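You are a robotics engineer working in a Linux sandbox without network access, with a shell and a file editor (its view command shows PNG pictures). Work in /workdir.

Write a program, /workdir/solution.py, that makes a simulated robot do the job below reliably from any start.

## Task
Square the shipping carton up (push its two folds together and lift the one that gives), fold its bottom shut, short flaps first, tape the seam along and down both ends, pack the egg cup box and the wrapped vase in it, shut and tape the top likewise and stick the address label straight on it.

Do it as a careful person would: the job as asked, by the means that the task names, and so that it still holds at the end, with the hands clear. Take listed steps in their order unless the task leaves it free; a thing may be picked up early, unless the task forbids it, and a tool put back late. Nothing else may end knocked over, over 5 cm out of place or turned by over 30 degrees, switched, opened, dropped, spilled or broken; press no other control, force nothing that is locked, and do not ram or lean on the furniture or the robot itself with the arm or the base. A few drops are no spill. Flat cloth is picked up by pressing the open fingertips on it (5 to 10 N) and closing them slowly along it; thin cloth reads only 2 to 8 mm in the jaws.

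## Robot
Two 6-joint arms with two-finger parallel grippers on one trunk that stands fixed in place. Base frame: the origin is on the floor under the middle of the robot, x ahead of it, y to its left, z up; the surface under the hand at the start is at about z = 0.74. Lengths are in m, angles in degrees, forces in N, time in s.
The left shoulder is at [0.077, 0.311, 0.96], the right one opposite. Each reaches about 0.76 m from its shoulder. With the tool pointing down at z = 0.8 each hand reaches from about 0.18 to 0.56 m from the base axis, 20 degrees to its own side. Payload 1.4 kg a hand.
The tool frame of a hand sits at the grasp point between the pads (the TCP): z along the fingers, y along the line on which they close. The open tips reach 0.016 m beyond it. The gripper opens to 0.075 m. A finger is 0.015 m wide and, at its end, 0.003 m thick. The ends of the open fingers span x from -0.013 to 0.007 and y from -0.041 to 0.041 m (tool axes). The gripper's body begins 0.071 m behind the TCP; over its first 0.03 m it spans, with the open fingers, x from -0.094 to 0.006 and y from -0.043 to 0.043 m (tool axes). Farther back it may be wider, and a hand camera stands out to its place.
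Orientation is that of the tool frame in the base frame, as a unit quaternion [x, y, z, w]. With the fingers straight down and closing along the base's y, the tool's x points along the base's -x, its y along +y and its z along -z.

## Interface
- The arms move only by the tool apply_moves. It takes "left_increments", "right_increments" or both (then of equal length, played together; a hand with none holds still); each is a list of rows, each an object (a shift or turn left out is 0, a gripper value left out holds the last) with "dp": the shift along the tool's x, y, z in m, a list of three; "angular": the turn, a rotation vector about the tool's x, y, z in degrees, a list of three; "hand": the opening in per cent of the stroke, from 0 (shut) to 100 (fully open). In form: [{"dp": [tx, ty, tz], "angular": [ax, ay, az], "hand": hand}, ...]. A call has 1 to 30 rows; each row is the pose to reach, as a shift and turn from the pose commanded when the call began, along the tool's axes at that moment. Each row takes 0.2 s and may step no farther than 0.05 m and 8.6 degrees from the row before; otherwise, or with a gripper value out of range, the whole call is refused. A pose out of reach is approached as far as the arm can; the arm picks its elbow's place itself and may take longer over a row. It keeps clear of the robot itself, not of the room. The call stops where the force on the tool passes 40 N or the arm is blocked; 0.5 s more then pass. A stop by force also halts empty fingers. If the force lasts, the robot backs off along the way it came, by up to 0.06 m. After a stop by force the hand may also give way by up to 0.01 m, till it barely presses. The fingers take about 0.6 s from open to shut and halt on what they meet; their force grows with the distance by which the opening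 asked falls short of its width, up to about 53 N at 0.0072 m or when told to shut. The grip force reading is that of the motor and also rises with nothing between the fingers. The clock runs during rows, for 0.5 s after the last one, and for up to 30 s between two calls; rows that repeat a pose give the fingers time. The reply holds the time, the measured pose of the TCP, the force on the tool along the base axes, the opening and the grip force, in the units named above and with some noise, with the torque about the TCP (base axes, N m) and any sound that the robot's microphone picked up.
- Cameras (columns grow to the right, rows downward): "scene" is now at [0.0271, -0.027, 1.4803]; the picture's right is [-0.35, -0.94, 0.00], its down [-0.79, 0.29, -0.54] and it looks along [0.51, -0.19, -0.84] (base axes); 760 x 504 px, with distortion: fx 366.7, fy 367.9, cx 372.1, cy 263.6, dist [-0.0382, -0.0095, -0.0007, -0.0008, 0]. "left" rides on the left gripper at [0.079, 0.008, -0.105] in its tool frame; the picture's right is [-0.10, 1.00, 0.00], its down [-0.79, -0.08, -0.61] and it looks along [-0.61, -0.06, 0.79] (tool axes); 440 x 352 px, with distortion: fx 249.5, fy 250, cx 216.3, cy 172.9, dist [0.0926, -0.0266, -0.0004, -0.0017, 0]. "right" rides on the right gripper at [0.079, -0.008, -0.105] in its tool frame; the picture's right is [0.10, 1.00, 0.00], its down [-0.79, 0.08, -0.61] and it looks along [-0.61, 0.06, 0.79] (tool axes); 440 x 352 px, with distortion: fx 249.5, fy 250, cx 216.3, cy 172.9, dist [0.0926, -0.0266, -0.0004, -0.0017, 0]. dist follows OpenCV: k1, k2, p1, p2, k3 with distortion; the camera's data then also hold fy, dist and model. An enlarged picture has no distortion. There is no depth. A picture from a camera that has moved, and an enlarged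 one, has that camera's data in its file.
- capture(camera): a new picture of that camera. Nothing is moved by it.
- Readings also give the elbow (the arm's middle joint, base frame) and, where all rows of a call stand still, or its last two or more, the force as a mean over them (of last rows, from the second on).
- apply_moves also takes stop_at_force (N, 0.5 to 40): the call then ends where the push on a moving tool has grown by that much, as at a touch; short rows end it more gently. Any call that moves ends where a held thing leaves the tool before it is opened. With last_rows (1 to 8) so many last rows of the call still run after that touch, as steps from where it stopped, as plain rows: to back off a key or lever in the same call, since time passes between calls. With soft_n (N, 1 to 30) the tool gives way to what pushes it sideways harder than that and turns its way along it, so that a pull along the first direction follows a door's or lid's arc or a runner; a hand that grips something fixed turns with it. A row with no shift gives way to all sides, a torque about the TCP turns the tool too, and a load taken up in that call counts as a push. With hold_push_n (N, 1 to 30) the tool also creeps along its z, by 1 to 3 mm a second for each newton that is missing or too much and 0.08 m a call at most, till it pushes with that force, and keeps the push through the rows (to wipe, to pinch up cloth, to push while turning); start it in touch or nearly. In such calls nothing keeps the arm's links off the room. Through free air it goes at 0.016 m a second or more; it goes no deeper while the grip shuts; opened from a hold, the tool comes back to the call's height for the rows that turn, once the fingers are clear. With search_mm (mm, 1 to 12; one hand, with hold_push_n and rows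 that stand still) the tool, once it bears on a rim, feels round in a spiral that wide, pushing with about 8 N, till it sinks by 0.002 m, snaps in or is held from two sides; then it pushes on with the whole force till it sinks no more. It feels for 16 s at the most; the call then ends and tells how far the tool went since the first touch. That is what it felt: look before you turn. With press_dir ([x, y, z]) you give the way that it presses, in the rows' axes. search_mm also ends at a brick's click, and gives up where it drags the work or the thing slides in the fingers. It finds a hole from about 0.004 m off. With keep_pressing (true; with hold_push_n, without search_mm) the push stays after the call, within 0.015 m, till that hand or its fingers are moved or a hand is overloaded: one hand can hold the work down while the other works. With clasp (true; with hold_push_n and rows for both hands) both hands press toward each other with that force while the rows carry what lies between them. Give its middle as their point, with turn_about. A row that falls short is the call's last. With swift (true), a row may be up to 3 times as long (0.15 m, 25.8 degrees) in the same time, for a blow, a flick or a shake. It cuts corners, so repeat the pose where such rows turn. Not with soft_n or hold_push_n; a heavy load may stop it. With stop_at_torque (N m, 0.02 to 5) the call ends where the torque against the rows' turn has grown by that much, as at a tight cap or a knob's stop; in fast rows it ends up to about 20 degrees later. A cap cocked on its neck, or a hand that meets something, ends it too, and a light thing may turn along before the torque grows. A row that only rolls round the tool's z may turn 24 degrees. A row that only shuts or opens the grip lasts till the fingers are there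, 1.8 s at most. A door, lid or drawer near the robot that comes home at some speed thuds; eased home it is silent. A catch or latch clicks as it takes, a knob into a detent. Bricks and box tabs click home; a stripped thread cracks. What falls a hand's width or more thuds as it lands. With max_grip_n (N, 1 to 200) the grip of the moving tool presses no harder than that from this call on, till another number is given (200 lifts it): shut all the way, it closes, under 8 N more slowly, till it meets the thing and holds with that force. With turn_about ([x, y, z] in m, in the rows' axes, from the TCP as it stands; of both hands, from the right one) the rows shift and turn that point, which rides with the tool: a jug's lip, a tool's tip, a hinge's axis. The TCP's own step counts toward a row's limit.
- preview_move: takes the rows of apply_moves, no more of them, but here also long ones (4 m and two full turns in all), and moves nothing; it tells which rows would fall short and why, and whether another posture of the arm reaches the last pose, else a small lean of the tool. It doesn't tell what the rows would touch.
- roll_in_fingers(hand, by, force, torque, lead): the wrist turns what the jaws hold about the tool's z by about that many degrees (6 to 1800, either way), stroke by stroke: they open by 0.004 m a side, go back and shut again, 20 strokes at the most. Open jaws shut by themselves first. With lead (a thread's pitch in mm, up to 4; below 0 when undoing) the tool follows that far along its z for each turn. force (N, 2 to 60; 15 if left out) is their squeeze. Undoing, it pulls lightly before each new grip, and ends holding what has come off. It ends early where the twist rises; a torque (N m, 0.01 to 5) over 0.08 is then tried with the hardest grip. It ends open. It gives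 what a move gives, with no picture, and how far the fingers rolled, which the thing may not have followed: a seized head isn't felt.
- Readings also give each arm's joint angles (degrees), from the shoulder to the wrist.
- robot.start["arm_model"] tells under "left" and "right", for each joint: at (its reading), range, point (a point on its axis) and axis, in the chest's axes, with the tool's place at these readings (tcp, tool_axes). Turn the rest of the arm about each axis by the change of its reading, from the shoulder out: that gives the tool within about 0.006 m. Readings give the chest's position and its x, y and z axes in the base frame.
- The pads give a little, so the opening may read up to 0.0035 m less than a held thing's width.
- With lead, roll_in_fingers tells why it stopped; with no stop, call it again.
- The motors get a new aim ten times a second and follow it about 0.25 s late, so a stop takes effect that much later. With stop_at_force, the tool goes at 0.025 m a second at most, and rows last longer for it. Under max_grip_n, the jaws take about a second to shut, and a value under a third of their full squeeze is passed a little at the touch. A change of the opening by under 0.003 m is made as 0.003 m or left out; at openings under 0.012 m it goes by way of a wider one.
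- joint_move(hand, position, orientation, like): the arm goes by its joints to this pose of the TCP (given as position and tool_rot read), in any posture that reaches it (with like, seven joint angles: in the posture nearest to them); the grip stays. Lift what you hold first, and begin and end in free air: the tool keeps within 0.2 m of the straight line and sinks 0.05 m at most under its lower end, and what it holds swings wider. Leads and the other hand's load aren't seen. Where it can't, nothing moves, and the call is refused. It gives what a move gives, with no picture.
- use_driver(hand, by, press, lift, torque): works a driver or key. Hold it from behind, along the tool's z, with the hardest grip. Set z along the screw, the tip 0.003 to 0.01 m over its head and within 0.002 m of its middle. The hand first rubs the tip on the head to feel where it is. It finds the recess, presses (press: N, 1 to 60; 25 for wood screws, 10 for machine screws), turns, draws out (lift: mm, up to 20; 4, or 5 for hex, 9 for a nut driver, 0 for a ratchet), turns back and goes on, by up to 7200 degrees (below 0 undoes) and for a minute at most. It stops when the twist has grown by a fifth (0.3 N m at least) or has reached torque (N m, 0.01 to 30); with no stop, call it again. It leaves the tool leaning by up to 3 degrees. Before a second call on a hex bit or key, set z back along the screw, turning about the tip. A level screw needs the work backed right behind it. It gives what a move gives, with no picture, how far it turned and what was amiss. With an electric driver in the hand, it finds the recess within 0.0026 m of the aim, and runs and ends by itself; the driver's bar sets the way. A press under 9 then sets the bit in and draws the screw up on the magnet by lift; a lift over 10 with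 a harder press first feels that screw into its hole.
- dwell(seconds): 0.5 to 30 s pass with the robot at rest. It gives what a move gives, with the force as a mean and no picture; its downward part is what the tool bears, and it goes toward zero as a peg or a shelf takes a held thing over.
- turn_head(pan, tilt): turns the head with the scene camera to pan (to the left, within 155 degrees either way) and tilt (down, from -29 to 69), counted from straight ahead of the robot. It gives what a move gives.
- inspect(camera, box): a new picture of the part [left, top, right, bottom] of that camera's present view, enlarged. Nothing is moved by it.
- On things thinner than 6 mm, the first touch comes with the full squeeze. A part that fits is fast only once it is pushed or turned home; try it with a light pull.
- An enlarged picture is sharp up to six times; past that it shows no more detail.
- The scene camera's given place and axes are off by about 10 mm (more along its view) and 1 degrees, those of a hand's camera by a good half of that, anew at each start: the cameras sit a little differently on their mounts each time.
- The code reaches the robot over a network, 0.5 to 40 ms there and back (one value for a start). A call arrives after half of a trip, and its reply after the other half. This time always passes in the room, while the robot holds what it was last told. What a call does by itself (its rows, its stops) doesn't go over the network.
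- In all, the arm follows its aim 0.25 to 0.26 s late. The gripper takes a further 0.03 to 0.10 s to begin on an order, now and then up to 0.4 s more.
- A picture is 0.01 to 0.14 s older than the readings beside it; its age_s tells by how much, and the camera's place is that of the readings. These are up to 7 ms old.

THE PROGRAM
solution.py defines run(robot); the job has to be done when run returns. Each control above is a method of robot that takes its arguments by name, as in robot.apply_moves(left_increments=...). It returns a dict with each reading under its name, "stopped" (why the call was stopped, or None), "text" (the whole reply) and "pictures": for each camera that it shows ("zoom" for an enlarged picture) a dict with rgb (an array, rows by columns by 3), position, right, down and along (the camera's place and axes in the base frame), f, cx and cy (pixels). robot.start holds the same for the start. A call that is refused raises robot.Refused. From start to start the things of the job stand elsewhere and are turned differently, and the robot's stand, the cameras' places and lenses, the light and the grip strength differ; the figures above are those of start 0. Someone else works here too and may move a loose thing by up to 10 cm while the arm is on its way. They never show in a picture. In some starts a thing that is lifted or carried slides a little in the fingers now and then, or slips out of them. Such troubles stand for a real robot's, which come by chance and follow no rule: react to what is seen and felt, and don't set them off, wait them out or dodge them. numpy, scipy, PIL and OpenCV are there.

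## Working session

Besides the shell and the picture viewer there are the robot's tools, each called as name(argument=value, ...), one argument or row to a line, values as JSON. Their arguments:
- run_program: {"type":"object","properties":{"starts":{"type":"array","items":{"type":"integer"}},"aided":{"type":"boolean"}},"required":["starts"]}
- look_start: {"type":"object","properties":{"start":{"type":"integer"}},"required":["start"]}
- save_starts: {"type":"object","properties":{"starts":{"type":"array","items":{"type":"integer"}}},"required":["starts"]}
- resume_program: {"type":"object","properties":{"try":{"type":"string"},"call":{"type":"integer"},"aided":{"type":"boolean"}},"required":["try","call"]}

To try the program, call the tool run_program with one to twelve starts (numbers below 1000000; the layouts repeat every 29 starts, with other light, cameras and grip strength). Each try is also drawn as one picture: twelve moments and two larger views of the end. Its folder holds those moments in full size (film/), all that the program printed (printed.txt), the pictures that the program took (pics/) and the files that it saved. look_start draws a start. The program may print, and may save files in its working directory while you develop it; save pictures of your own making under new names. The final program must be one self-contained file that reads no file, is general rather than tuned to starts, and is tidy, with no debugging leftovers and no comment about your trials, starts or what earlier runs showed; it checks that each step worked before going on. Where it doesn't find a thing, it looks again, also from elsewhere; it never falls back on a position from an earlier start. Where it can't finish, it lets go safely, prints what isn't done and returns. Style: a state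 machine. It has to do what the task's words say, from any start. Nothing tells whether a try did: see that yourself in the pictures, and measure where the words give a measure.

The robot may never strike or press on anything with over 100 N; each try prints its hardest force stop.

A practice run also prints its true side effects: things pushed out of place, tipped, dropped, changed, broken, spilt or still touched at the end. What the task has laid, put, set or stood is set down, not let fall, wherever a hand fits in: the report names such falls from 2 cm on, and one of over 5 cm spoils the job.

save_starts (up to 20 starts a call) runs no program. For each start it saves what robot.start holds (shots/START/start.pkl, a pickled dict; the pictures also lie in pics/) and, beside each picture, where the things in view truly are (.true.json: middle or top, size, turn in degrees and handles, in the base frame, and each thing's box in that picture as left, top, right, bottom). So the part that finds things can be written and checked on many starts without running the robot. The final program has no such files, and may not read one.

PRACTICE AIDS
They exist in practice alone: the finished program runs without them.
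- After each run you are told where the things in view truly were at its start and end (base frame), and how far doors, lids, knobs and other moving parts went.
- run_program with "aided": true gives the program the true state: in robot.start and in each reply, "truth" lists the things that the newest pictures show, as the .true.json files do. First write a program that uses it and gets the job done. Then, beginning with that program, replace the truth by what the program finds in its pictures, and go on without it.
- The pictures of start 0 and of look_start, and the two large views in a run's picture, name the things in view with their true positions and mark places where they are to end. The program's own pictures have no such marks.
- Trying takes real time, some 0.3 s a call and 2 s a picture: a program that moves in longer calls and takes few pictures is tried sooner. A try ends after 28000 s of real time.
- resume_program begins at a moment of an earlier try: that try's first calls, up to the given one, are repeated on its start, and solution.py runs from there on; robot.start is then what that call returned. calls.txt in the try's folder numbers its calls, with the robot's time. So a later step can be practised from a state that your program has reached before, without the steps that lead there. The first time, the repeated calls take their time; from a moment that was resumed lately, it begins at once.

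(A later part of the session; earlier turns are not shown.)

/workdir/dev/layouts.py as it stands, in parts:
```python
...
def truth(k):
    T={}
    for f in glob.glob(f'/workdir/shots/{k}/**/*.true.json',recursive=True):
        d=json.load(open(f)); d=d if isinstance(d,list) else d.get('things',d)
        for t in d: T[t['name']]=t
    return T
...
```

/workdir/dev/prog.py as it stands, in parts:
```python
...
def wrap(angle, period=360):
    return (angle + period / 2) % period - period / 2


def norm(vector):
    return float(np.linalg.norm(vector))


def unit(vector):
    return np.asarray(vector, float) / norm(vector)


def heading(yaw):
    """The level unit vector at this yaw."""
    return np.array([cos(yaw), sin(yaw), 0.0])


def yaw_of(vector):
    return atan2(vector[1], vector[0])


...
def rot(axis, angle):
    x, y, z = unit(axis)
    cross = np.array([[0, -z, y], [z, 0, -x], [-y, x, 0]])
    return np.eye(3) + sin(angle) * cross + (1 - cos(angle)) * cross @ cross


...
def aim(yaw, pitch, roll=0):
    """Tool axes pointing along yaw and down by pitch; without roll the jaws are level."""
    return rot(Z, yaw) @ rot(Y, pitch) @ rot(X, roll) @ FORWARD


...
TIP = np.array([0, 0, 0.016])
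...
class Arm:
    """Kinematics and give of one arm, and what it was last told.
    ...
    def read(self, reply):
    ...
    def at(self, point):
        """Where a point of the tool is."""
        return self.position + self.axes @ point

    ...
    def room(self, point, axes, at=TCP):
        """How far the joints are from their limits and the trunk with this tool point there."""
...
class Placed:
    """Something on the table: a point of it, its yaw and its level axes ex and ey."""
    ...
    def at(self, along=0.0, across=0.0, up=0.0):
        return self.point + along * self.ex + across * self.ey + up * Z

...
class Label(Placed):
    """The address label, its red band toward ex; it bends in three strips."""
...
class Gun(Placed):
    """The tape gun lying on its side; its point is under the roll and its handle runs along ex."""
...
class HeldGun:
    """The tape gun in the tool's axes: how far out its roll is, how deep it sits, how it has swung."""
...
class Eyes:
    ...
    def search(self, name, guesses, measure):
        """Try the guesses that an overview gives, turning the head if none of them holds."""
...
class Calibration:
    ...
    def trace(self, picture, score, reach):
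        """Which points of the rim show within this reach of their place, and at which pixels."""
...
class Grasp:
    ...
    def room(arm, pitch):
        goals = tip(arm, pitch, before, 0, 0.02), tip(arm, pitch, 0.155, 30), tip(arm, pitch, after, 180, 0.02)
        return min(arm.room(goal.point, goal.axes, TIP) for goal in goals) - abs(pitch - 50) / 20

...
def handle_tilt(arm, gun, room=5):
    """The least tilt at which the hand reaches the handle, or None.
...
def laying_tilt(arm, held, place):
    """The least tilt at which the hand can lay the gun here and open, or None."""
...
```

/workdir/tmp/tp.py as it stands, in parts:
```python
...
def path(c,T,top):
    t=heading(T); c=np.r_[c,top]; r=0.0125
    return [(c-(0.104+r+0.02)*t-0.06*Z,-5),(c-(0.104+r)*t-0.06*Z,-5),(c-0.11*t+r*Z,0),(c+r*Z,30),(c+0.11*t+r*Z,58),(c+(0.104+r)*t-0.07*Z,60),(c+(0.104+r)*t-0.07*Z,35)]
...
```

View /workdir/tmp/c.png

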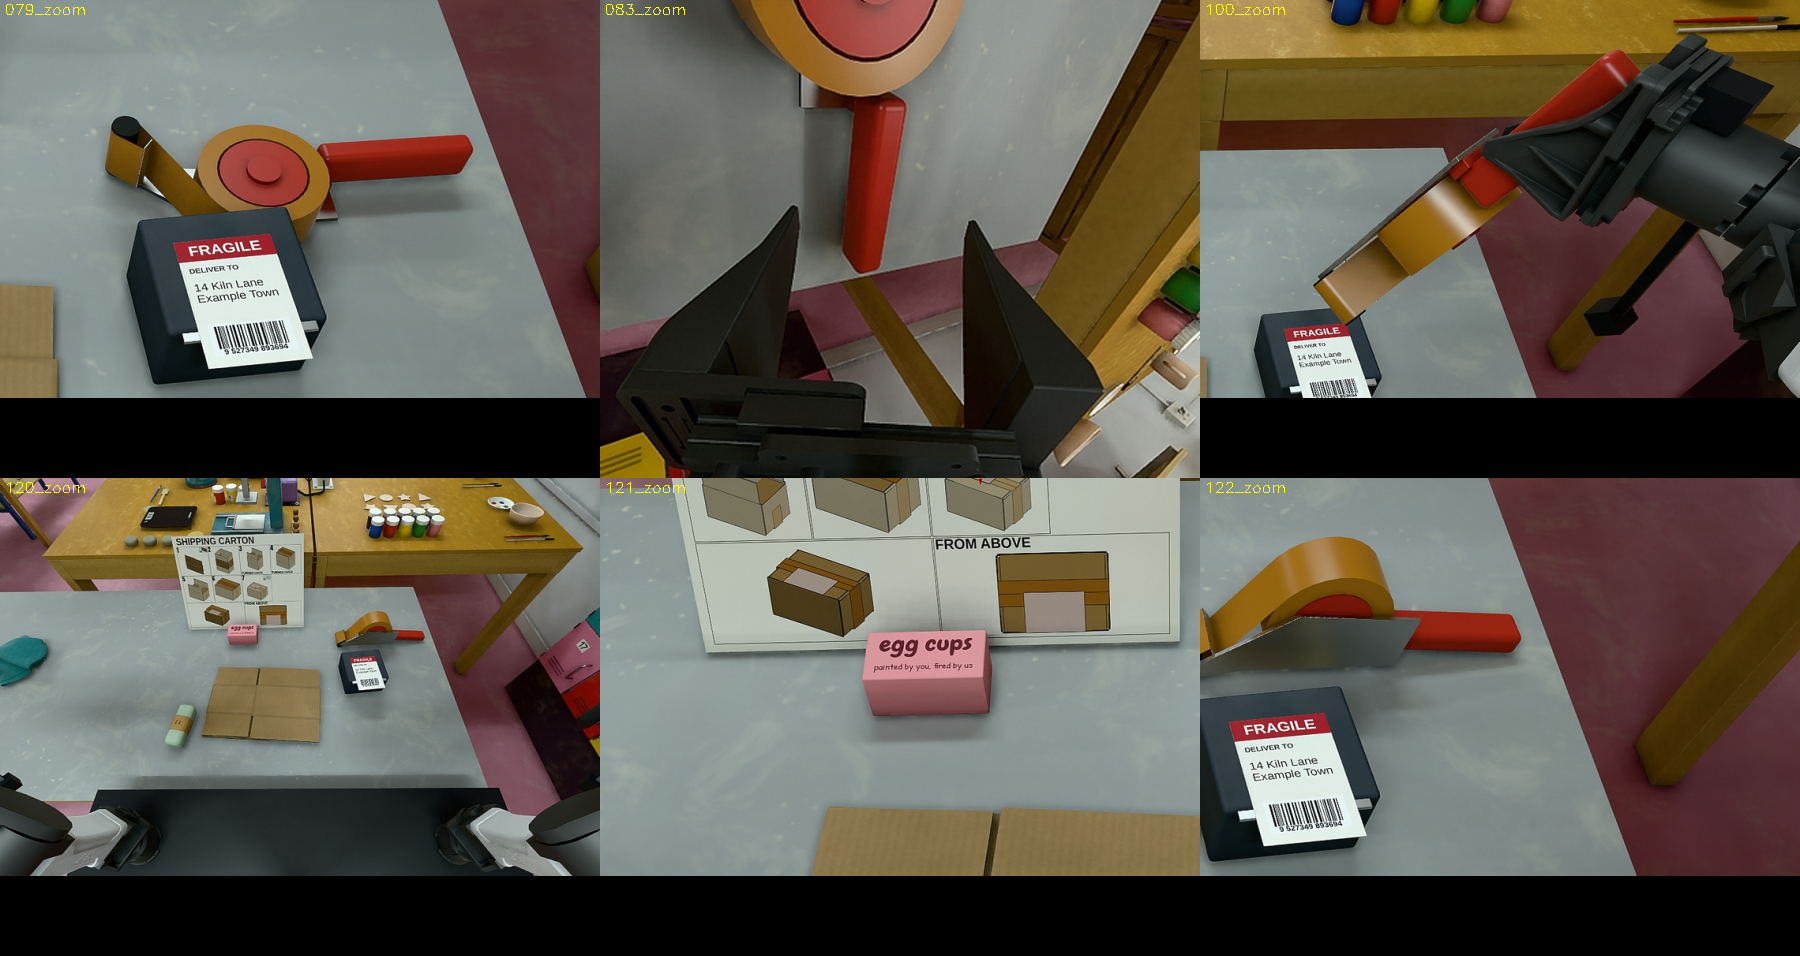

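```bash
cd /workdir; cat dev/src/10_geometry.py dev/src/20_arm.py dev/src/30_rig.py
```

```text
"""Square up, tape, pack and label a shipping carton with two arms.

The file holds, in this order: geometry, a model of the soft arms, the layer that moves them,
vision (shapes fitted to colour outlines), the handling skills and the state machine of the job.
Lengths are in metres, angles in degrees, forces in newtons, all in the robot's base frame.
"""
import collections
import contextlib
import enum
import itertools
import re

import cv2
import numpy as np
from scipy.optimize import least_squares, minimize
from scipy.spatial.transform import Rotation

X, Y, Z = np.eye(3)
TABLE = 0.74


class Trouble(Exception):
    """A step did not go as planned."""


class GunMoved(Trouble):
    """The tape gun is no longer where it was seen, though the robot has not touched it."""


# ------------------------------------------------------------------------------------ geometry

def sin(angle):
    return np.sin(np.radians(angle))


def cos(angle):
    return np.cos(np.radians(angle))


def atan2(y, x):
    return np.degrees(np.arctan2(y, x))


def wrap(angle, period=360):
    return (angle + period / 2) % period - period / 2


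def norm(vector):
    return float(np.linalg.norm(vector))


def unit(vector):
    return np.asarray(vector, float) / norm(vector)


def heading(yaw):
    """The level unit vector at this yaw."""
    return np.array([cos(yaw), sin(yaw), 0.0])


def yaw_of(vector):
    return atan2(vector[1], vector[0])


def at_height(point, z):
    return np.array([point[0], point[1], z])


def rot(axis, angle):
    x, y, z = unit(axis)
    cross = np.array([[0, -z, y], [z, 0, -x], [-y, x, 0]])
    return np.eye(3) + sin(angle) * cross + (1 - cos(angle)) * cross @ cross


def rotvec(matrix):
    return Rotation.from_matrix(matrix).as_rotvec(degrees=True)


def turned(vector):
    return Rotation.from_rotvec(vector, degrees=True).as_matrix()


def angle_between(first, second):
    return norm(rotvec(first @ second.T))


def frame(z, x=None, y=None):
    """Axes with this z, and with x or y as near as can be to the one given."""
    z = unit(z)
    if x is None:
        x = np.cross(y, z)
    x = unit(x - z * (z @ x))
    return np.column_stack([x, np.cross(z, x), z])


FORWARD = frame(X, x=-Z)


def aim(yaw, pitch, roll=0):
    """Tool axes pointing along yaw and down by pitch; without roll the jaws are level."""
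    return rot(Z, yaw) @ rot(Y, pitch) @ rot(X, roll) @ FORWARD


# ---------------------------------------------------------------------------------------- arms

TCP = np.zeros(3)
TIP = np.array([0, 0, 0.016])
OPEN = 0.075


class Arm:
    """Kinematics and give of one arm, and what it was last told.

    Joints: base yaw, shoulder, elbow, wrist pitch, wrist yaw, roll.  They are springs with
    friction, so the pose sent leads the pose wanted by the deflection that the wanted push, the
    load and the friction need, plus a bias learnt from the readings.
    """

    UPPER, FORE, FORE_OFFSET, WRIST, TOOL, TOOL_OFFSET, SHOULDER = (
        0.264, 0.245, 0.06, 0.074, 0.1664, 0.044, 0.02)
    STIFFNESS = np.radians([80, 80, 80, 10, 10, 10.0])
    FRICTION = np.array([0.2, 1.0, 0.7, 0.8, 0.75, 0.75])

    def __init__(self, name):
        self.name = name
        self.side = 1 if name == "left" else -1
        self.base = self.read_base = np.array([0.06, 0.3 * self.side, 0.96])
        self.offsets = np.zeros(6)
        inward, outward = 100, 140
        self.low = np.array([-(inward if self.side > 0 else outward), -88, 21, -88, -88, -118.0])
        self.high = np.array([outward if self.side > 0 else inward, 118, 175, 88, 88, 118.0])
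        self.adrift = False
        self.carry()

    def carry(self, weight=0.0, at=TCP, rests=None):
        """Note the weight that the hand carries, and where it rests with it."""
        self.weight, self.weight_at = weight, at
        self.rests = rests or Goal([0.33, 0.36 * self.side, 1.0], aim(-10 * self.side, 55))

    def read(self, reply):
        self.posture = j = reply[f"{self.name}_joint angles"]
        side = self.side
        self.reading = (np.array(reply[f"{self.name}_position"]),
                        np.array([-side * j[0], j[1], j[3], j[4], side * (j[5] - 90), -side * j[6]]))
        self.joints = self.reading[1] + self.offsets
        self.position, self.axes = self.true_pose(self.reading)
        self.width = reply[f"{self.name}_width"]

    def read_pose(self, q):
        """The tool's pose as the robot reckons it from these joint readings."""
        position, axes = self.pose_at(q)
        return position - self.base + self.read_base, axes

    def true_pose(self, reading):
        position, q = reading
        true_position, axes = self.pose_at(q + self.offsets)
        return position + true_position - self.read_pose(q)[0], axes

    def calibrate(self, offsets, error):
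        """Set how far the joints are off their readings, and the TCP when it points down."""
        q = np.array([-8 * self.side, 30, 85, 65, 0, 0])
        self.offsets = offsets
        self.base = self.read_base + error + self.pose_at(q)[0] - self.pose_at(q + offsets)[0]

    def stay(self):
        """Want the pose that the tool has, and no push."""
        self.wanted = self.pose_at(self.joints)
        self.wrench, self.drag, self.bias = np.zeros((3, 6))
        self.joints_before, self.leaves_from, self.short_move = self.joints, None, False

    def increments(self, rows):
        """Rows of joint angles and openings in the form that the robot takes."""
        position, axes = self.read_pose(self.sent)
        steps = []
        for q, width in rows:
            pose = self.read_pose(q)
            steps.append({"dp": (axes.T @ (pose[0] - position)).tolist(),
                          "angular": rotvec(axes.T @ pose[1]).tolist()})
            if width is not None:
                steps[-1]["hand"] = float(np.clip(100 * width / OPEN, 0, 100))
        return steps

    def relax(self):
        """Forget the bias that was learnt in touch with something."""
        self.bias = np.zeros(6)

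    def at(self, point):
        """Where a point of the tool is."""
        return self.position + self.axes @ point

    def aimed(self, point=TCP):
        """Where a point of the tool is wanted."""
        return self.wanted[0] + self.wanted[1] @ point

    def lag(self, point=TCP):
        return self.aimed(point) - self.at(point)

    def chain(self, q):
        """The tool's pose, a point on each joint's axis, and these axes."""
        axes = rot(Z, q[0])
        across, shoulder = axes[:, 1], self.base + self.SHOULDER * axes[:, 0]
        axes = axes @ rot(Y, q[1])
        elbow = shoulder + self.UPPER * axes[:, 2]
        axes = axes @ rot(Y, q[2] - 90)
        wrist = elbow + axes @ [self.FORE, 0, self.FORE_OFFSET]
        axes = axes @ rot(Y, q[3])
        hand, up = wrist + self.WRIST * axes[:, 0], axes[:, 2]
        axes = axes @ rot(Z, q[4]) @ rot(X, q[5])
        pose = hand + axes @ [self.TOOL, 0, -self.TOOL_OFFSET], axes @ FORWARD
        return (pose, np.array([self.base, shoulder, elbow, wrist, hand, hand]),
                np.array([Z, across, across, across, up, axes[:, 0]]))

    def pose_at(self, q):
        return self.chain(q)[0]

    def solve(self, position, axes):
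        """The joint angles of a tool pose, or None beyond the arm's length."""
        hand = position - self.TOOL * axes[:, 2] - self.TOOL_OFFSET * axes[:, 0] - self.base
        base_yaw = yaw_of(hand)
        _, y, z = (rot(Z, -base_yaw) @ axes).T
        wrist_yaw = atan2(z[1], np.hypot(z[0], z[2]))
        pitch = wrap(atan2(-z[2], z[0]) - 60) + 60
        y = rot(Z, -wrist_yaw) @ rot(Y, -pitch) @ y
        out = norm(hand[:2]) - self.SHOULDER - self.WRIST * cos(pitch)
        up = hand[2] + self.WRIST * sin(pitch)
        fore = np.hypot(self.FORE, self.FORE_OFFSET)
        bend = (out ** 2 + up ** 2 - self.UPPER ** 2 - fore ** 2) / (2 * self.UPPER * fore)
        if abs(bend) > 1:
            return None
        bend = np.degrees(np.arccos(bend))
        shoulder = atan2(out, up) - atan2(fore * sin(bend), self.UPPER + fore * cos(bend))
        elbow = bend + atan2(self.FORE_OFFSET, self.FORE)
        return np.array([base_yaw, shoulder, elbow, pitch + 90 - shoulder - elbow, wrist_yaw,
                         atan2(y[2], y[1])])

    def joints_for(self, position, axes):
        q = self.solve(position, axes)
        if q is None:
            raise Trouble(f"the {self.name} hand cannot reach {np.round(position, 2)}")
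        return q

    def room(self, point, axes, at=TCP):
        """How far the joints are from their limits and the trunk with this tool point there."""
        q = self.solve(point - axes @ at, axes)
        if q is None:
            return -90
        q = q - self.offsets
        return min((q - self.low).min(), (self.high - q).min(), q[2] - 26,
                   max(69 + self.side * q[0], 35 - q[1]))

    def first_in_reach(self, goals, room=5):
        for goal in goals:
            if self.room(goal.point, goal.axes, goal.at) >= room:
                return goal
        raise Trouble(f"the {self.name} hand cannot reach {np.round(goal.point, 2)}")

    def torques(self, q, wrench):
        (position, _), points, axes = self.chain(q)
        return np.cross(axes, position - points) @ wrench[:3] + axes @ wrench[3:]

    def deflection(self, q, wrench):
        """How far the joints give under the load and under this push of the tool."""
        lift = self.weight * Z
        load = np.r_[lift, np.cross(self.pose_at(q)[1] @ self.weight_at, lift)]
        return self.torques(q, wrench + load) / self.STIFFNESS

    def learn(self, bearing=False, gain=0.8):
        """Split what the joints trail into friction and bias.

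        While the tool is bearing on something, nothing is learnt along its push.
        """
        q = self.joints
        lag = self.sent + self.offsets - q - self.deflection(q, self.wrench)
        step = q - self.joints_before
        if not self.short_move:
            step = np.where(np.abs(self.drag) > 0.99, self.drag, 0)
        moving = gain * (lag - self.FRICTION * np.sign(step) - self.bias)
        stuck = np.clip(self.bias, lag - self.FRICTION, lag + self.FRICTION) - self.bias
        change = np.where(np.abs(step) > 0.3, moving, stuck)
        if bearing and self.wrench.any():
            torques = self.torques(q, self.wrench)
            give = torques / self.STIFFNESS
            along = give * (torques @ change) / (torques @ give)
            change, lag = change - along, lag - along
        self.bias = self.bias + change
        self.drag = np.clip((lag - self.bias) / self.FRICTION, -1, 1)
        self.joints_before, self.leaves_from, self.short_move = q, q, True

    def links(self):
        """The light-coloured links as (end, end, radius)."""
        _, (_, shoulder, elbow, wrist, hand, _), _ = self.chain(self.joints)
        return [(shoulder, elbow, 0.07), (elbow, wrist, 0.075), (wrist, hand, 0.05)]


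class Goal:
    """Where a point of the tool goes, the tool's axes and opening there, and its push.

    Whatever is None stays as it is.
    """

    def __init__(self, point=None, axes=None, width=None, push=(0, 0, 0), at=TCP):
        self.point, self.axes, self.width, self.at = point, axes, width, np.asarray(at, float)
        self.push = None if push is None else np.asarray(push, float)


# -------------------------------------------------------------------------------------- motion

class Rig:
    """Moves both arms along legs; a leg is a dict that gives some arms a Goal each."""

    ROW_TIME, ROWS, ROW_SHIFT, ROW_TURN, ROW_FORCE = 0.2, 30, 0.046, 8, 4
    ASTRAY = 0.075

    def __init__(self, robot):
        self.robot = robot
        self.left, self.right = self.arms = Arm("left"), Arm("right")
        self.sounds = collections.Counter()
        for arm in self.arms:
            arm.read(robot.start)
            arm.sent = arm.reading[1]
            arm.stay()

    def call(self, name, **arguments):
        try:
            reply = getattr(self.robot, name)(**arguments)
        except self.robot.Refused as refusal:
            raise Trouble(f"{name} was refused: {refusal}") from refusal
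        if "left_position" in reply:
            for arm in self.arms:
                arm.read(reply)
        for line in re.findall(r"heard:(.*)", reply.get("text", "")):
            self.sounds.update(re.findall(r"\w+", line))
        return reply

    def heard(self, sound):
        """How often this sound came since the last time of asking."""
        return self.sounds.pop(sound, 0)

    def wait(self, seconds):
        self.call("dwell", seconds=seconds)

    def move(self, *legs, speed=0.15, turn=35, by_joints=False, **options):
        """Play the legs one after the other, in straight lines or by the joints."""
        arms = [arm for arm in self.arms if any(arm in leg for leg in legs)]
        rows = {arm: [] for arm in arms}
        plan = {arm: (arm.wanted, arm.wrench) for arm in arms}
        for leg in legs:
            paths = {arm: Path(arm, *plan[arm], leg.get(arm, Goal(push=None)), by_joints)
                     for arm in arms}
            count = max(path.rows_needed(speed, turn) for path in paths.values())
            for arm, path in paths.items():
                rows[arm] += [path.row(i / count) for i in range(1, count + 1)]
                plan[arm] = path.end, path.wrenches[1]
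        commands = {arm: self._lead(arm, rows[arm]) for arm in arms}
        for arm in arms:
            arm.wanted, arm.wrench = plan[arm]
        self._send(self._spread(commands), options)
        for arm in arms:
            if norm(arm.lag()) > self.ASTRAY:
                raise Trouble(f"the {arm.name} hand is held off its way")

    @staticmethod
    def _lead(arm, rows):
        """The joint angles to send so that the soft joints come to those wanted."""
        last = arm.joints_for(*arm.wanted) if arm.leaves_from is None else arm.leaves_from
        arm.leaves_from, commands = None, []
        for q, wrench, width in rows:
            arm.drag, last = np.clip(arm.drag + (q - last) / 0.4, -1, 1), q
            led = q + arm.deflection(q, wrench) + arm.FRICTION * arm.drag + arm.bias
            commands.append((np.clip(led - arm.offsets, arm.low + 1, arm.high - 1), width))
        return commands

    def _spread(self, commands):
        """The commands with more rows put in where a step is too long."""
        last = {arm: arm.sent for arm in commands}
        spread = {arm: [] for arm in commands}
        for row in zip(*commands.values()):
            parts = 1
            for arm, (q, _) in zip(commands, row):
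                start, end = arm.pose_at(last[arm]), arm.pose_at(q)
                parts = max(parts, int(np.ceil(max(norm(end[0] - start[0]) / self.ROW_SHIFT,
                                                   angle_between(start[1], end[1]) / self.ROW_TURN))))
            for arm, (q, width) in zip(commands, row):
                spread[arm] += [(part, width) for part in np.linspace(last[arm], q, parts + 1)[1:]]
                last[arm] = q
        return spread

    def _send(self, commands, options):
        """Send the commands, so many rows a call.

        Empty fingers that were astride something also count as having lost it; they go on.
        """
        while any(commands.values()):
            increments = {f"{arm.name}_increments": arm.increments(rows[:self.ROWS])
                          for arm, rows in commands.items()}
            for arm, rows in commands.items():
                arm.joints_before, arm.short_move = arm.joints, len(rows) <= 6
                arm.sent = rows[:self.ROWS][-1][0]
            reply = self.call("apply_moves", **increments, **options)
            stopped = reply["stopped"]
            if not stopped:
                for arm, rows in commands.items():
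                    self._check_reached(arm, len(rows[:self.ROWS]), reply["text"])
                commands = {arm: rows[self.ROWS:] for arm, rows in commands.items()}
                continue
            for arm in self.arms:
                arm.sent, arm.adrift = arm.reading[1], True
            lost = re.search(r"row (\d+).*held thing left", stopped)
            if not lost or any(arm.weight for arm in commands):
                for arm in self.arms:
                    arm.stay()
                raise Trouble(f"the move was stopped: {stopped}")
            commands = self._spread({arm: rows[int(lost[1]) - 1:] for arm, rows in commands.items()})

    def _check_reached(self, arm, last_row, text):
        short = re.search(rf"{arm.name} hand out of reach[^:]*:([^(]*)(.*)", text)
        if short and (str(last_row) in re.findall(r"\d+", short[1]) or "other arm" in short[2]):
            arm.sent, arm.adrift = arm.reading[1], True
            self.anchor(arm)
            raise Trouble(f"the {arm.name} arm is in the robot's own way")

    def go(self, arm, *goal, speed=0.15, turn=35, **more):
        """Move one arm in a straight line."""
        self.move({arm: Goal(*goal, **more)}, speed=speed, turn=turn)

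    def fly(self, *legs):
        """Move briskly through free air, by the joints."""
        self.move(*legs, speed=0.22, turn=40, by_joints=True)

    def jaws(self, arm, width, force=200):
        self.move({arm: Goal(width=width, push=None)}, max_grip_n=force)

    def settle(self, *arms, within=0.003):
        """Take up what the arms are still off their goals."""
        for _ in range(3):
            off = [arm for arm in arms
                   if norm(arm.lag()) > within or angle_between(arm.wanted[1], arm.axes) > 1.5]
            if not off:
                return
            for arm in off:
                arm.learn()
            self.move({arm: Goal(push=None) for arm in off})

    def track(self, *legs, tries=1, within=0.005, bearing=False, **pace):
        """Play the legs one call each, learning from each call what the joints trail."""
        for leg in legs:
            for _ in range(tries):
                for arm in leg:
                    arm.learn(bearing)
                self.move(leg, **pace)
                if all(norm(arm.lag(goal.at)) < within for arm, goal in leg.items()):
                    break

    def relax(self):
        for arm in self.arms:
            arm.relax()

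    def rest(self, *arms):
        """Bring these hands (or both) up beside the work."""
        self.relax()
        self.fly({arm: arm.rests for arm in arms or self.arms})
        for arm in arms or self.arms:
            arm.adrift |= norm(arm.lag()) > 0.025
            self.anchor(arm)

    def anchor(self, arm):
        """After a stop, what the arm was last told is known only roughly: tell it anew."""
        if arm.adrift:
            position, axes = arm.read_pose(arm.sent)
            position = position + arm.reading[0] - arm.read_pose(arm.reading[1])[0]
            self.call("joint_move", hand=arm.name, position=position.tolist(), like=list(arm.posture),
                      orientation=Rotation.from_matrix(axes).as_quat().tolist())
            arm.adrift = False

    def aside(self, *arms):
        """Swing these hands (or both) out of the head's view."""
        self.fly({arm: Goal([0.21, 0.56 * arm.side, 1.0], aim(60 * arm.side, 55))
                  for arm in arms or self.arms})

    def ease(self):
        """Stop pushing where the hands are, and note what is no longer between the fingers."""
        for arm in self.arms:
            arm.stay()
            if arm.width < 0.012:
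                arm.carry()
        self.move({arm: Goal() for arm in self.arms})

    def withdraw(self):
        """Let go of what is not being carried, back the hands off and rest them."""
        for arm in self.arms:
            if not arm.weight and arm.width > 0.0008:
                self.jaws(arm, min(arm.width + 0.015, OPEN))
        for back, up in ((0.02, 0.02), (0.02, 0.07), (0.01, 0.08)):
            for arm in self.arms:
                point = arm.aimed() - back * (not arm.weight) * arm.wanted[1][:, 2] + up * Z
                if point[2] < 1.1 and arm.room(point, arm.wanted[1]) > 0:
                    self.go(arm, point, speed=0.08)
        self.rest()


class Path:
    """One arm's part of a leg."""

    def __init__(self, arm, start, wrench, goal, by_joints):
        self.arm, self.start, self.goal, self.by_joints = arm, start, goal, by_joints
        axes = start[1] if goal.axes is None else goal.axes
        begin = start[0] + start[1] @ goal.at
        self.points = begin, begin if goal.point is None else np.asarray(goal.point, float)
        self.end = self.points[1] - axes @ goal.at, axes
        self.joints = arm.joints_for(*start), arm.joints_for(*self.end)
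        self.turn = rotvec(axes @ start[1].T)
        self.wrenches = wrench, (wrench if goal.push is None
                                 else np.r_[goal.push, np.cross(axes @ goal.at, goal.push)])

    def rows_needed(self, speed, turn):
        shift = max(norm(self.end[0] - self.start[0]), norm(self.points[1] - self.points[0]))
        angle = max(norm(self.turn), self.by_joints * np.abs(self.joints[1] - self.joints[0]).max())
        force = np.abs(self.wrenches[1] - self.wrenches[0])[:3].max()
        rows = max(shift / speed / Rig.ROW_TIME, angle / turn / Rig.ROW_TIME, force / Rig.ROW_FORCE)
        return max(1, int(np.ceil(rows - 1e-6)))

    def row(self, part):
        """Joint angles, wrench and opening this far along."""
        def between(ends):
            return ends[0] + (ends[1] - ends[0]) * part

        if self.by_joints:
            q = between(self.joints)
        else:
            axes = turned(self.turn * part) @ self.start[1]
            q = self.arm.joints_for(between(self.points) - axes @ self.goal.at, axes)
        return q, between(self.wrenches), self.goal.width
```

```bash
cd /workdir; cat dev/layouts.py | head -30; cat dev/drytest.py | head -40; grep -n "feeder" dev/src/*.py | cut -c1-150
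```

```text
import sys,json,glob; sys.path.insert(0,'/workdir/dev')
from prog import *
def truth(k):
    T={}
    for f in glob.glob(f'/workdir/shots/{k}/**/*.true.json',recursive=True):
        d=json.load(open(f)); d=d if isinstance(d,list) else d.get('things',d)
        for t in d: T[t['name']]=t
    return T
if __name__=='__main__':
  L=Arm('left')
  for k in range(29):
    T=truth(k); out=[]
    for w in(EGG_BOX,VASE):
        t=T.get(w.name)
        if not t: out.append('   none'); continue
        c=np.array(t['centre']); best=None
        for tilt in sorted(range(-44,45,4),key=abs):
            for lam in range(0,46,5):
                for yaw in(t['yaw'],t['yaw']+180):
                    M=rot(heading(yaw),tilt)@aim(yaw,90-lam)
                    for off in(0,0.02,-0.02):
                        p=c+off*heading(yaw)+0.008*Z
                        if min(L.room(p,M),L.room(p+0.03*Z-0.03*M[:,2],M))>=4 and not best: best=(tilt,lam,off)
            if best: break
        out.append(f"{c[0]:.2f},{c[1]:.2f} r{norm((c-L.base)[:2]):.2f} rel{wrap(t['yaw']-yaw_of(c-L.base),180):4.0f} {best}")
    f=T.get('label feeder'); i=T.get('shipping carton inside')
    print(k,' | '.join(out),'| feeder',f and (np.round(f['centre'][:2],2).tolist(),round(f['yaw'])),'flat',i and (np.round(i['top'][:2],2).tolist(),round(i['yaw'])))
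"run the skills against an ideal robot, print least joint room per source line"
import sys,traceback,collections; sys.path.insert(0,'/workdir/dev')
import prog
from prog import *
class Fake(Rig):
    def __init__(s):
        s.left,s.right=s.arms=Arm('left'),Arm('right'); s.sounds='snap'; s.rooms=collections.OrderedDict()
        for a in s.arms: a.joints=a.solve(np.array([0.33,0.36*a.side,1.0]),aim(-10*a.side,55)); a.reading=(None,a.joints); a.sent=a.joints; a.stay(); a.position,a.axes=a.wanted; a.width=0.004; a.lo,a.hi=a.low,a.high
    def call(s,*a,**k): return {}
    def heard(s,x): return True
    def _send(s,commands,options):
        f=[f for f in traceback.extract_stack() if f.filename.endswith('prog.py') and f.lineno>Path.row.__code__.co_firstlineno+20]
        for a,rows in commands.items():
            for q,w in rows:
                m=np.r_[q-a.lo,a.hi-q,q[2]-26,max(69+a.side*q[0],35-q[1])]
                if f:
                    k=(f[-1].name,f[-1].lineno,a.name[0]); s.rooms[k]=min(s.rooms.get(k,(99,'')),(round(m.min()),'0- 1- 2- 3- 4- 5- 0+ 1+ 2+ 3+ 4+ 5+ E B'.split()[m.argmin()]))
            a.sent=rows[-1][0]; a.position,a.axes=a.wanted; a.joints=a.solve(*a.wanted)
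    def report(s,below=8):
        print('  ',[(k,v) for k,v in s.rooms.items() if v[0]<below]); s.rooms.clear()
def least(f,*a,width=0.004):
    r=Fake(); r.left.width=r.right.width=width
    for arm in r.arms: arm.low=arm.low-30; arm.high=arm.high+30
    try: f(r,*a)
    except Trouble as e: return (-99,'')
    k=min(r.rooms,key=r.rooms.get); return r.rooms[k]+(k[1],k[2])
def t(f,*a,width=0.004):
    r=Fake(); r.left.width=r.right.width=width
    try: f(r,*a)
    except Trouble as e: print('TROUBLE',e,[x.lineno for x in traceback.extract_tb(e.__traceback__)][1:3])
    print(f.__name__,end=''); r.report()
dev/src/45_things.py:112:    def feeder_corners(self):
dev/src/60_flaps.py:83:    The hands are rolled, so that their cameras pass over the label feeder.
dev/src/80_label.py:14:    """Lift the label's overhanging end with one finger, pinch it and peel the rest off the feeder.
dev/src/90_job.py:59:        self.gun = self.gun_home = self.held = self.feeder_edge = self.trouble = None
dev/src/90_job.py:111:        self.feeder_edge = eyes.find_label().feeder_corners()[:, 1].max()
dev/src/90_job.py:144:        to = np.array([0.42, max(0.08, self.feeder_edge + 0.26), TABLE])
dev/src/90_job.py:166:        to = Tube(self.tube.point[0], max(0.125, self.feeder_edge + 0.29), -90, self.tube.angle)
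dev/src/90_job.py:309:        self.bring(Placed(0.43, np.clip(self.feeder_edge + 0.305, 0.14, 0.165), 20), swing, 3)
```

```bash
cd /workdir; cat > tmp/gaps.py <<'E'
import sys; sys.path.insert(0,'/workdir/dev')
from layouts import *
R=Arm('right')
def gap(g,f):
    off=np.abs((g.point-f.point)@rot(Z,f.yaw))[:2]
    return norm(np.maximum(off-(0.059,0.06),0))-0.055
for k in list(range(29)):
    T=truth(k); f=T.get('label feeder'); t=T.get('red tape gun')
    if not f or not t: print(k,'none',bool(f),bool(t)); continue
    F=Placed(*f['centre'][:2],f['yaw']); yaw=wrap(t['yaw']+180); p=np.array(t['centre'])-0.035*heading(yaw)-0.009*heading(yaw+90); g=Gun(*p[:2],yaw)
    out=unit((g.point-R.base)*(1,1,0))
    need=next(far for far in np.arange(0,0.3,0.005) if handle_tilt(R,Gun(*(g.point-far*out)[:2],yaw),12))
    held=HeldGun()
    print(k,np.round(g.point[:2],3),round(yaw),'askew',round(wrap(yaw_of(out)-97-yaw)),'feeder',np.round(F.point[:2],3),round(f['yaw']),'gap %.3f'%gap(g,F),'tilt',handle_tilt(R,g),'lay',laying_tilt(R,held,g),'need %.3f'%need,'gap then %.3f'%gap(Gun(*(g.point-need*out)[:2],yaw),F))
for k in (23,52,81):
    T=truth(k); print(T['red tape gun']['centre'],T['red tape gun']['yaw'],T['label feeder']['centre'],T['label feeder']['size'])
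E
python3 tmp/gaps.py
```

```text
0 [ 0.571 -0.385] -66 askew -40 feeder [ 0.342 -0.344] -76 gap 0.101 tilt None lay 40 need 0.030 gap then 0.072
1 none True False
2 none True False
3 none True False
4 [ 0.681 -0.265] -83 askew -11 feeder [ 0.37  -0.268] -122 gap 0.174 tilt None lay 46 need 0.045 gap then 0.130
5 none True False
6 none True False
7 none True False
8 none True False
9 none True False
10 none True False
11 none True False
12 none True False
13 none True False
14 none True False
15 [ 0.546 -0.386] -78 askew -29 feeder [ 0.388 -0.319] -98 gap 0.051 tilt 31 lay 31 need 0.000 gap then 0.051
16 none True False
17 none True False
18 none True False
19 [ 0.656 -0.4  ] -107 askew 0 feeder [ 0.396 -0.368] -108 gap 0.142 tilt 31 lay 31 need 0.000 gap then 0.142
20 none True False
21 none True False
22 none True False
23 none True False
24 none True False
25 none True False
26 none True False
27 none True False
28 none True FalseTraceback (most recent call last):
  File "/workdir/tmp/gaps.py", line 16, in <module>
    T=truth(k); print(T['red tape gun']['centre'],T['red tape gun']['yaw'],T['label feeder']['centre'],T['label feeder']['size'])
                      ~^^^^^^^^^^^^^^^^
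KeyError: 'red tape gun'
```

```bash
cd /workdir; cat > tmp/gaps.py <<'E'
import sys,re; sys.path.insert(0,'/workdir/dev')
from layouts import *
R=Arm('right')
def gap(g,f):
    off=np.abs((g.point-f.point)@rot(Z,f.yaw))[:2]
    return norm(np.maximum(off-(0.059,0.06),0))-0.055
D={}
for d in sorted(glob.glob('/workdir/runs/*_start*/trace.txt')):
    s=open(d).read(); k=int(d.split('start')[1].split('/')[0])%29
    a=re.search(r'^(\d+) find_gun \(\[(.*?), (.*?)\], (.*?)\)',s,re.M); b=re.search(r'find_label \(\[(.*?), (.*?)\], (.*?)\)',s)
    if a and b and int(a[1])<70: D[k]=([float(x) for x in a.groups()[1:]],[float(x) for x in b.groups()])
import pickle; pickle.dump(D,open('/workdir/tmp/gunlayouts.pkl','wb'))
for k,(a,b) in sorted(D.items()):
    g=Gun(*a); yaw=g.yaw; L=Label(*b); F=Placed(*L.at(0.026)[:2],L.yaw)
    out=unit((g.point-R.base)*(1,1,0))
    need=next(far for far in np.arange(0,0.3,0.005) if handle_tilt(R,Gun(*(g.point-far*out)[:2],yaw),12))
    held=HeldGun()
    print(k,np.round(g.point[:2],3),round(yaw),'askew',round(wrap(yaw_of(out)-97-yaw)),'feeder',np.round(F.point[:2],3),round(F.yaw),'gap %.3f'%gap(g,F),'tilt',handle_tilt(R,g),'lay',laying_tilt(R,held,g),'need %.3f'%need,'gap then %.3f'%gap(Gun(*(g.point-need*out)[:2],yaw),F))
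E
python3 tmp/gaps.py
```

```text
0 [ 0.561 -0.385] -67 askew -40 feeder [ 0.335 -0.346] 13 gap 0.100 tilt None lay 37 need 0.020 gap then 0.080
3 [ 0.645 -0.346] -71 askew -30 feeder [ 0.475 -0.255] -4 gap 0.064 tilt None lay None need 0.070 gap then -0.004
4 [ 0.67  -0.265] -85 askew -9 feeder [ 0.364 -0.266] -34 gap 0.170 tilt None lay 40 need 0.025 gap then 0.145
8 [ 0.74  -0.283] -113 askew 17 feeder [ 0.536 -0.336] -8 gap 0.082 tilt None lay 40 need 0.020 gap then 0.062
9 [ 0.705 -0.333] -92 askew -8 feeder [ 0.483 -0.335] 12 gap 0.103 tilt None lay None need 0.060 gap then 0.045
11 [ 0.635 -0.309] -117 askew 19 feeder [ 0.392 -0.286] -20 gap 0.122 tilt 31 lay 31 need 0.000 gap then 0.122
14 [ 0.777 -0.264] -63 askew -31 feeder [ 0.451 -0.273] 31 gap 0.191 tilt None lay None need 0.205 gap then -0.011
15 [ 0.539 -0.38 ] -79 askew -27 feeder [ 0.385 -0.318] -8 gap 0.047 tilt 31 lay 31 need 0.000 gap then 0.047
18 [ 0.648 -0.403] -109 askew 2 feeder [ 0.413 -0.329] -4 gap 0.126 tilt 31 lay 31 need 0.000 gap then 0.126
19 [ 0.659 -0.397] -107 askew 1 feeder [ 0.398 -0.367] -19 gap 0.143 tilt 32 lay 31 need 0.000 gap then 0.143
20 [ 0.808 -0.368] -87 askew -15 feeder [ 0.384 -0.336] -16 gap 0.303 tilt None lay None need 0.185 gap then 0.121
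22 [ 0.771 -0.317] -85 askew -13 feeder [ 0.503 -0.293] -3 gap 0.155 tilt None lay None need 0.140 gap then 0.015
23 [ 0.689 -0.257] -82 askew -11 feeder [ 0.521 -0.209] 6 gap 0.048 tilt None lay None need 0.055 gap then -0.007
26 [ 0.781 -0.219] -105 askew 14 feeder [ 0.512 -0.228] -2 gap 0.155 tilt None lay None need 0.075 gap then 0.080
```

```bash
cd /workdir; cat > tmp/map.py <<'E'
import sys,re; sys.path.insert(0,'/workdir/dev')
from layouts import *
R=Arm('right'); held=HeldGun()
def most(f,y,yaw):
    xs=[x for x in np.arange(0.45,0.85,0.005) if f(Gun(x,y,yaw))]
    return (round(min(xs),3),round(max(xs),3)) if xs else None
def hook(g,pitch):
    p=g.at(0.1,0.036,0.045); return R.room(p,aim(yaw_of(p-R.base),pitch,90),TIP)>=4
for y in(-0.25,-0.35):
  for yaw in range(-60,-150,-10):
    print(y,yaw,'pick',most(lambda g:handle_tilt(R,g,12),y,yaw),'lay',most(lambda g:laying_tilt(R,held,g),y,yaw),'hook',[most(lambda g:hook(g,p),y,yaw)[1] for p in(45,35,25)])
E
python3 tmp/map.py | sed 's/np.float64//g'
```

```text
-0.25 -60 pick ((0.45), (0.57)) lay ((0.45), (0.62)) hook [(0.685), (0.715), (0.735)]
-0.25 -70 pick ((0.45), (0.6)) lay ((0.45), (0.65)) hook [(0.7), (0.725), (0.745)]
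-0.25 -80 pick ((0.45), (0.635)) lay ((0.45), (0.68)) hook [(0.715), (0.74), (0.76)]
-0.25 -90 pick ((0.45), (0.665)) lay ((0.45), (0.71)) hook [(0.73), (0.76), (0.775)]
-0.25 -100 pick ((0.45), (0.69)) lay ((0.45), (0.735)) hook [(0.75), (0.775), (0.795)]
-0.25 -110 pick ((0.45), (0.715)) lay ((0.45), (0.755)) hook [(0.765), (0.795), (0.815)]
-0.25 -120 pick ((0.45), (0.475)) lay ((0.45), (0.77)) hook [(0.785), (0.815), (0.83)]
-0.25 -130 pick None lay None hook [(0.805), (0.83), (0.845)]
-0.25 -140 pick None lay None hook [(0.82), (0.845), (0.845)]
-0.35 -60 pick ((0.45), (0.535)) lay ((0.45), (0.585)) hook [(0.675), (0.705), (0.725)]
-0.35 -70 pick ((0.45), (0.565)) lay ((0.45), (0.615)) hook [(0.69), (0.715), (0.735)]
-0.35 -80 pick ((0.45), (0.6)) lay ((0.45), (0.65)) hook [(0.7), (0.73), (0.75)]
-0.35 -90 pick ((0.45), (0.635)) lay ((0.45), (0.68)) hook [(0.715), (0.745), (0.765)]
-0.35 -100 pick ((0.45), (0.665)) lay ((0.45), (0.71)) hook [(0.735), (0.76), (0.78)]
-0.35 -110 pick ((0.45), (0.695)) lay ((0.45), (0.735)) hook [(0.75), (0.78), (0.8)]
-0.35 -120 pick ((0.45), (0.72)) lay ((0.45), (0.76)) hook [(0.77), (0.8), (0.82)]
-0.35 -130 pick ((0.45), (0.55)) lay ((0.45), (0.775)) hook [(0.79), (0.82), (0.835)]
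-0.35 -140 pick None lay None hook [(0.805), (0.835), (0.845)]
```

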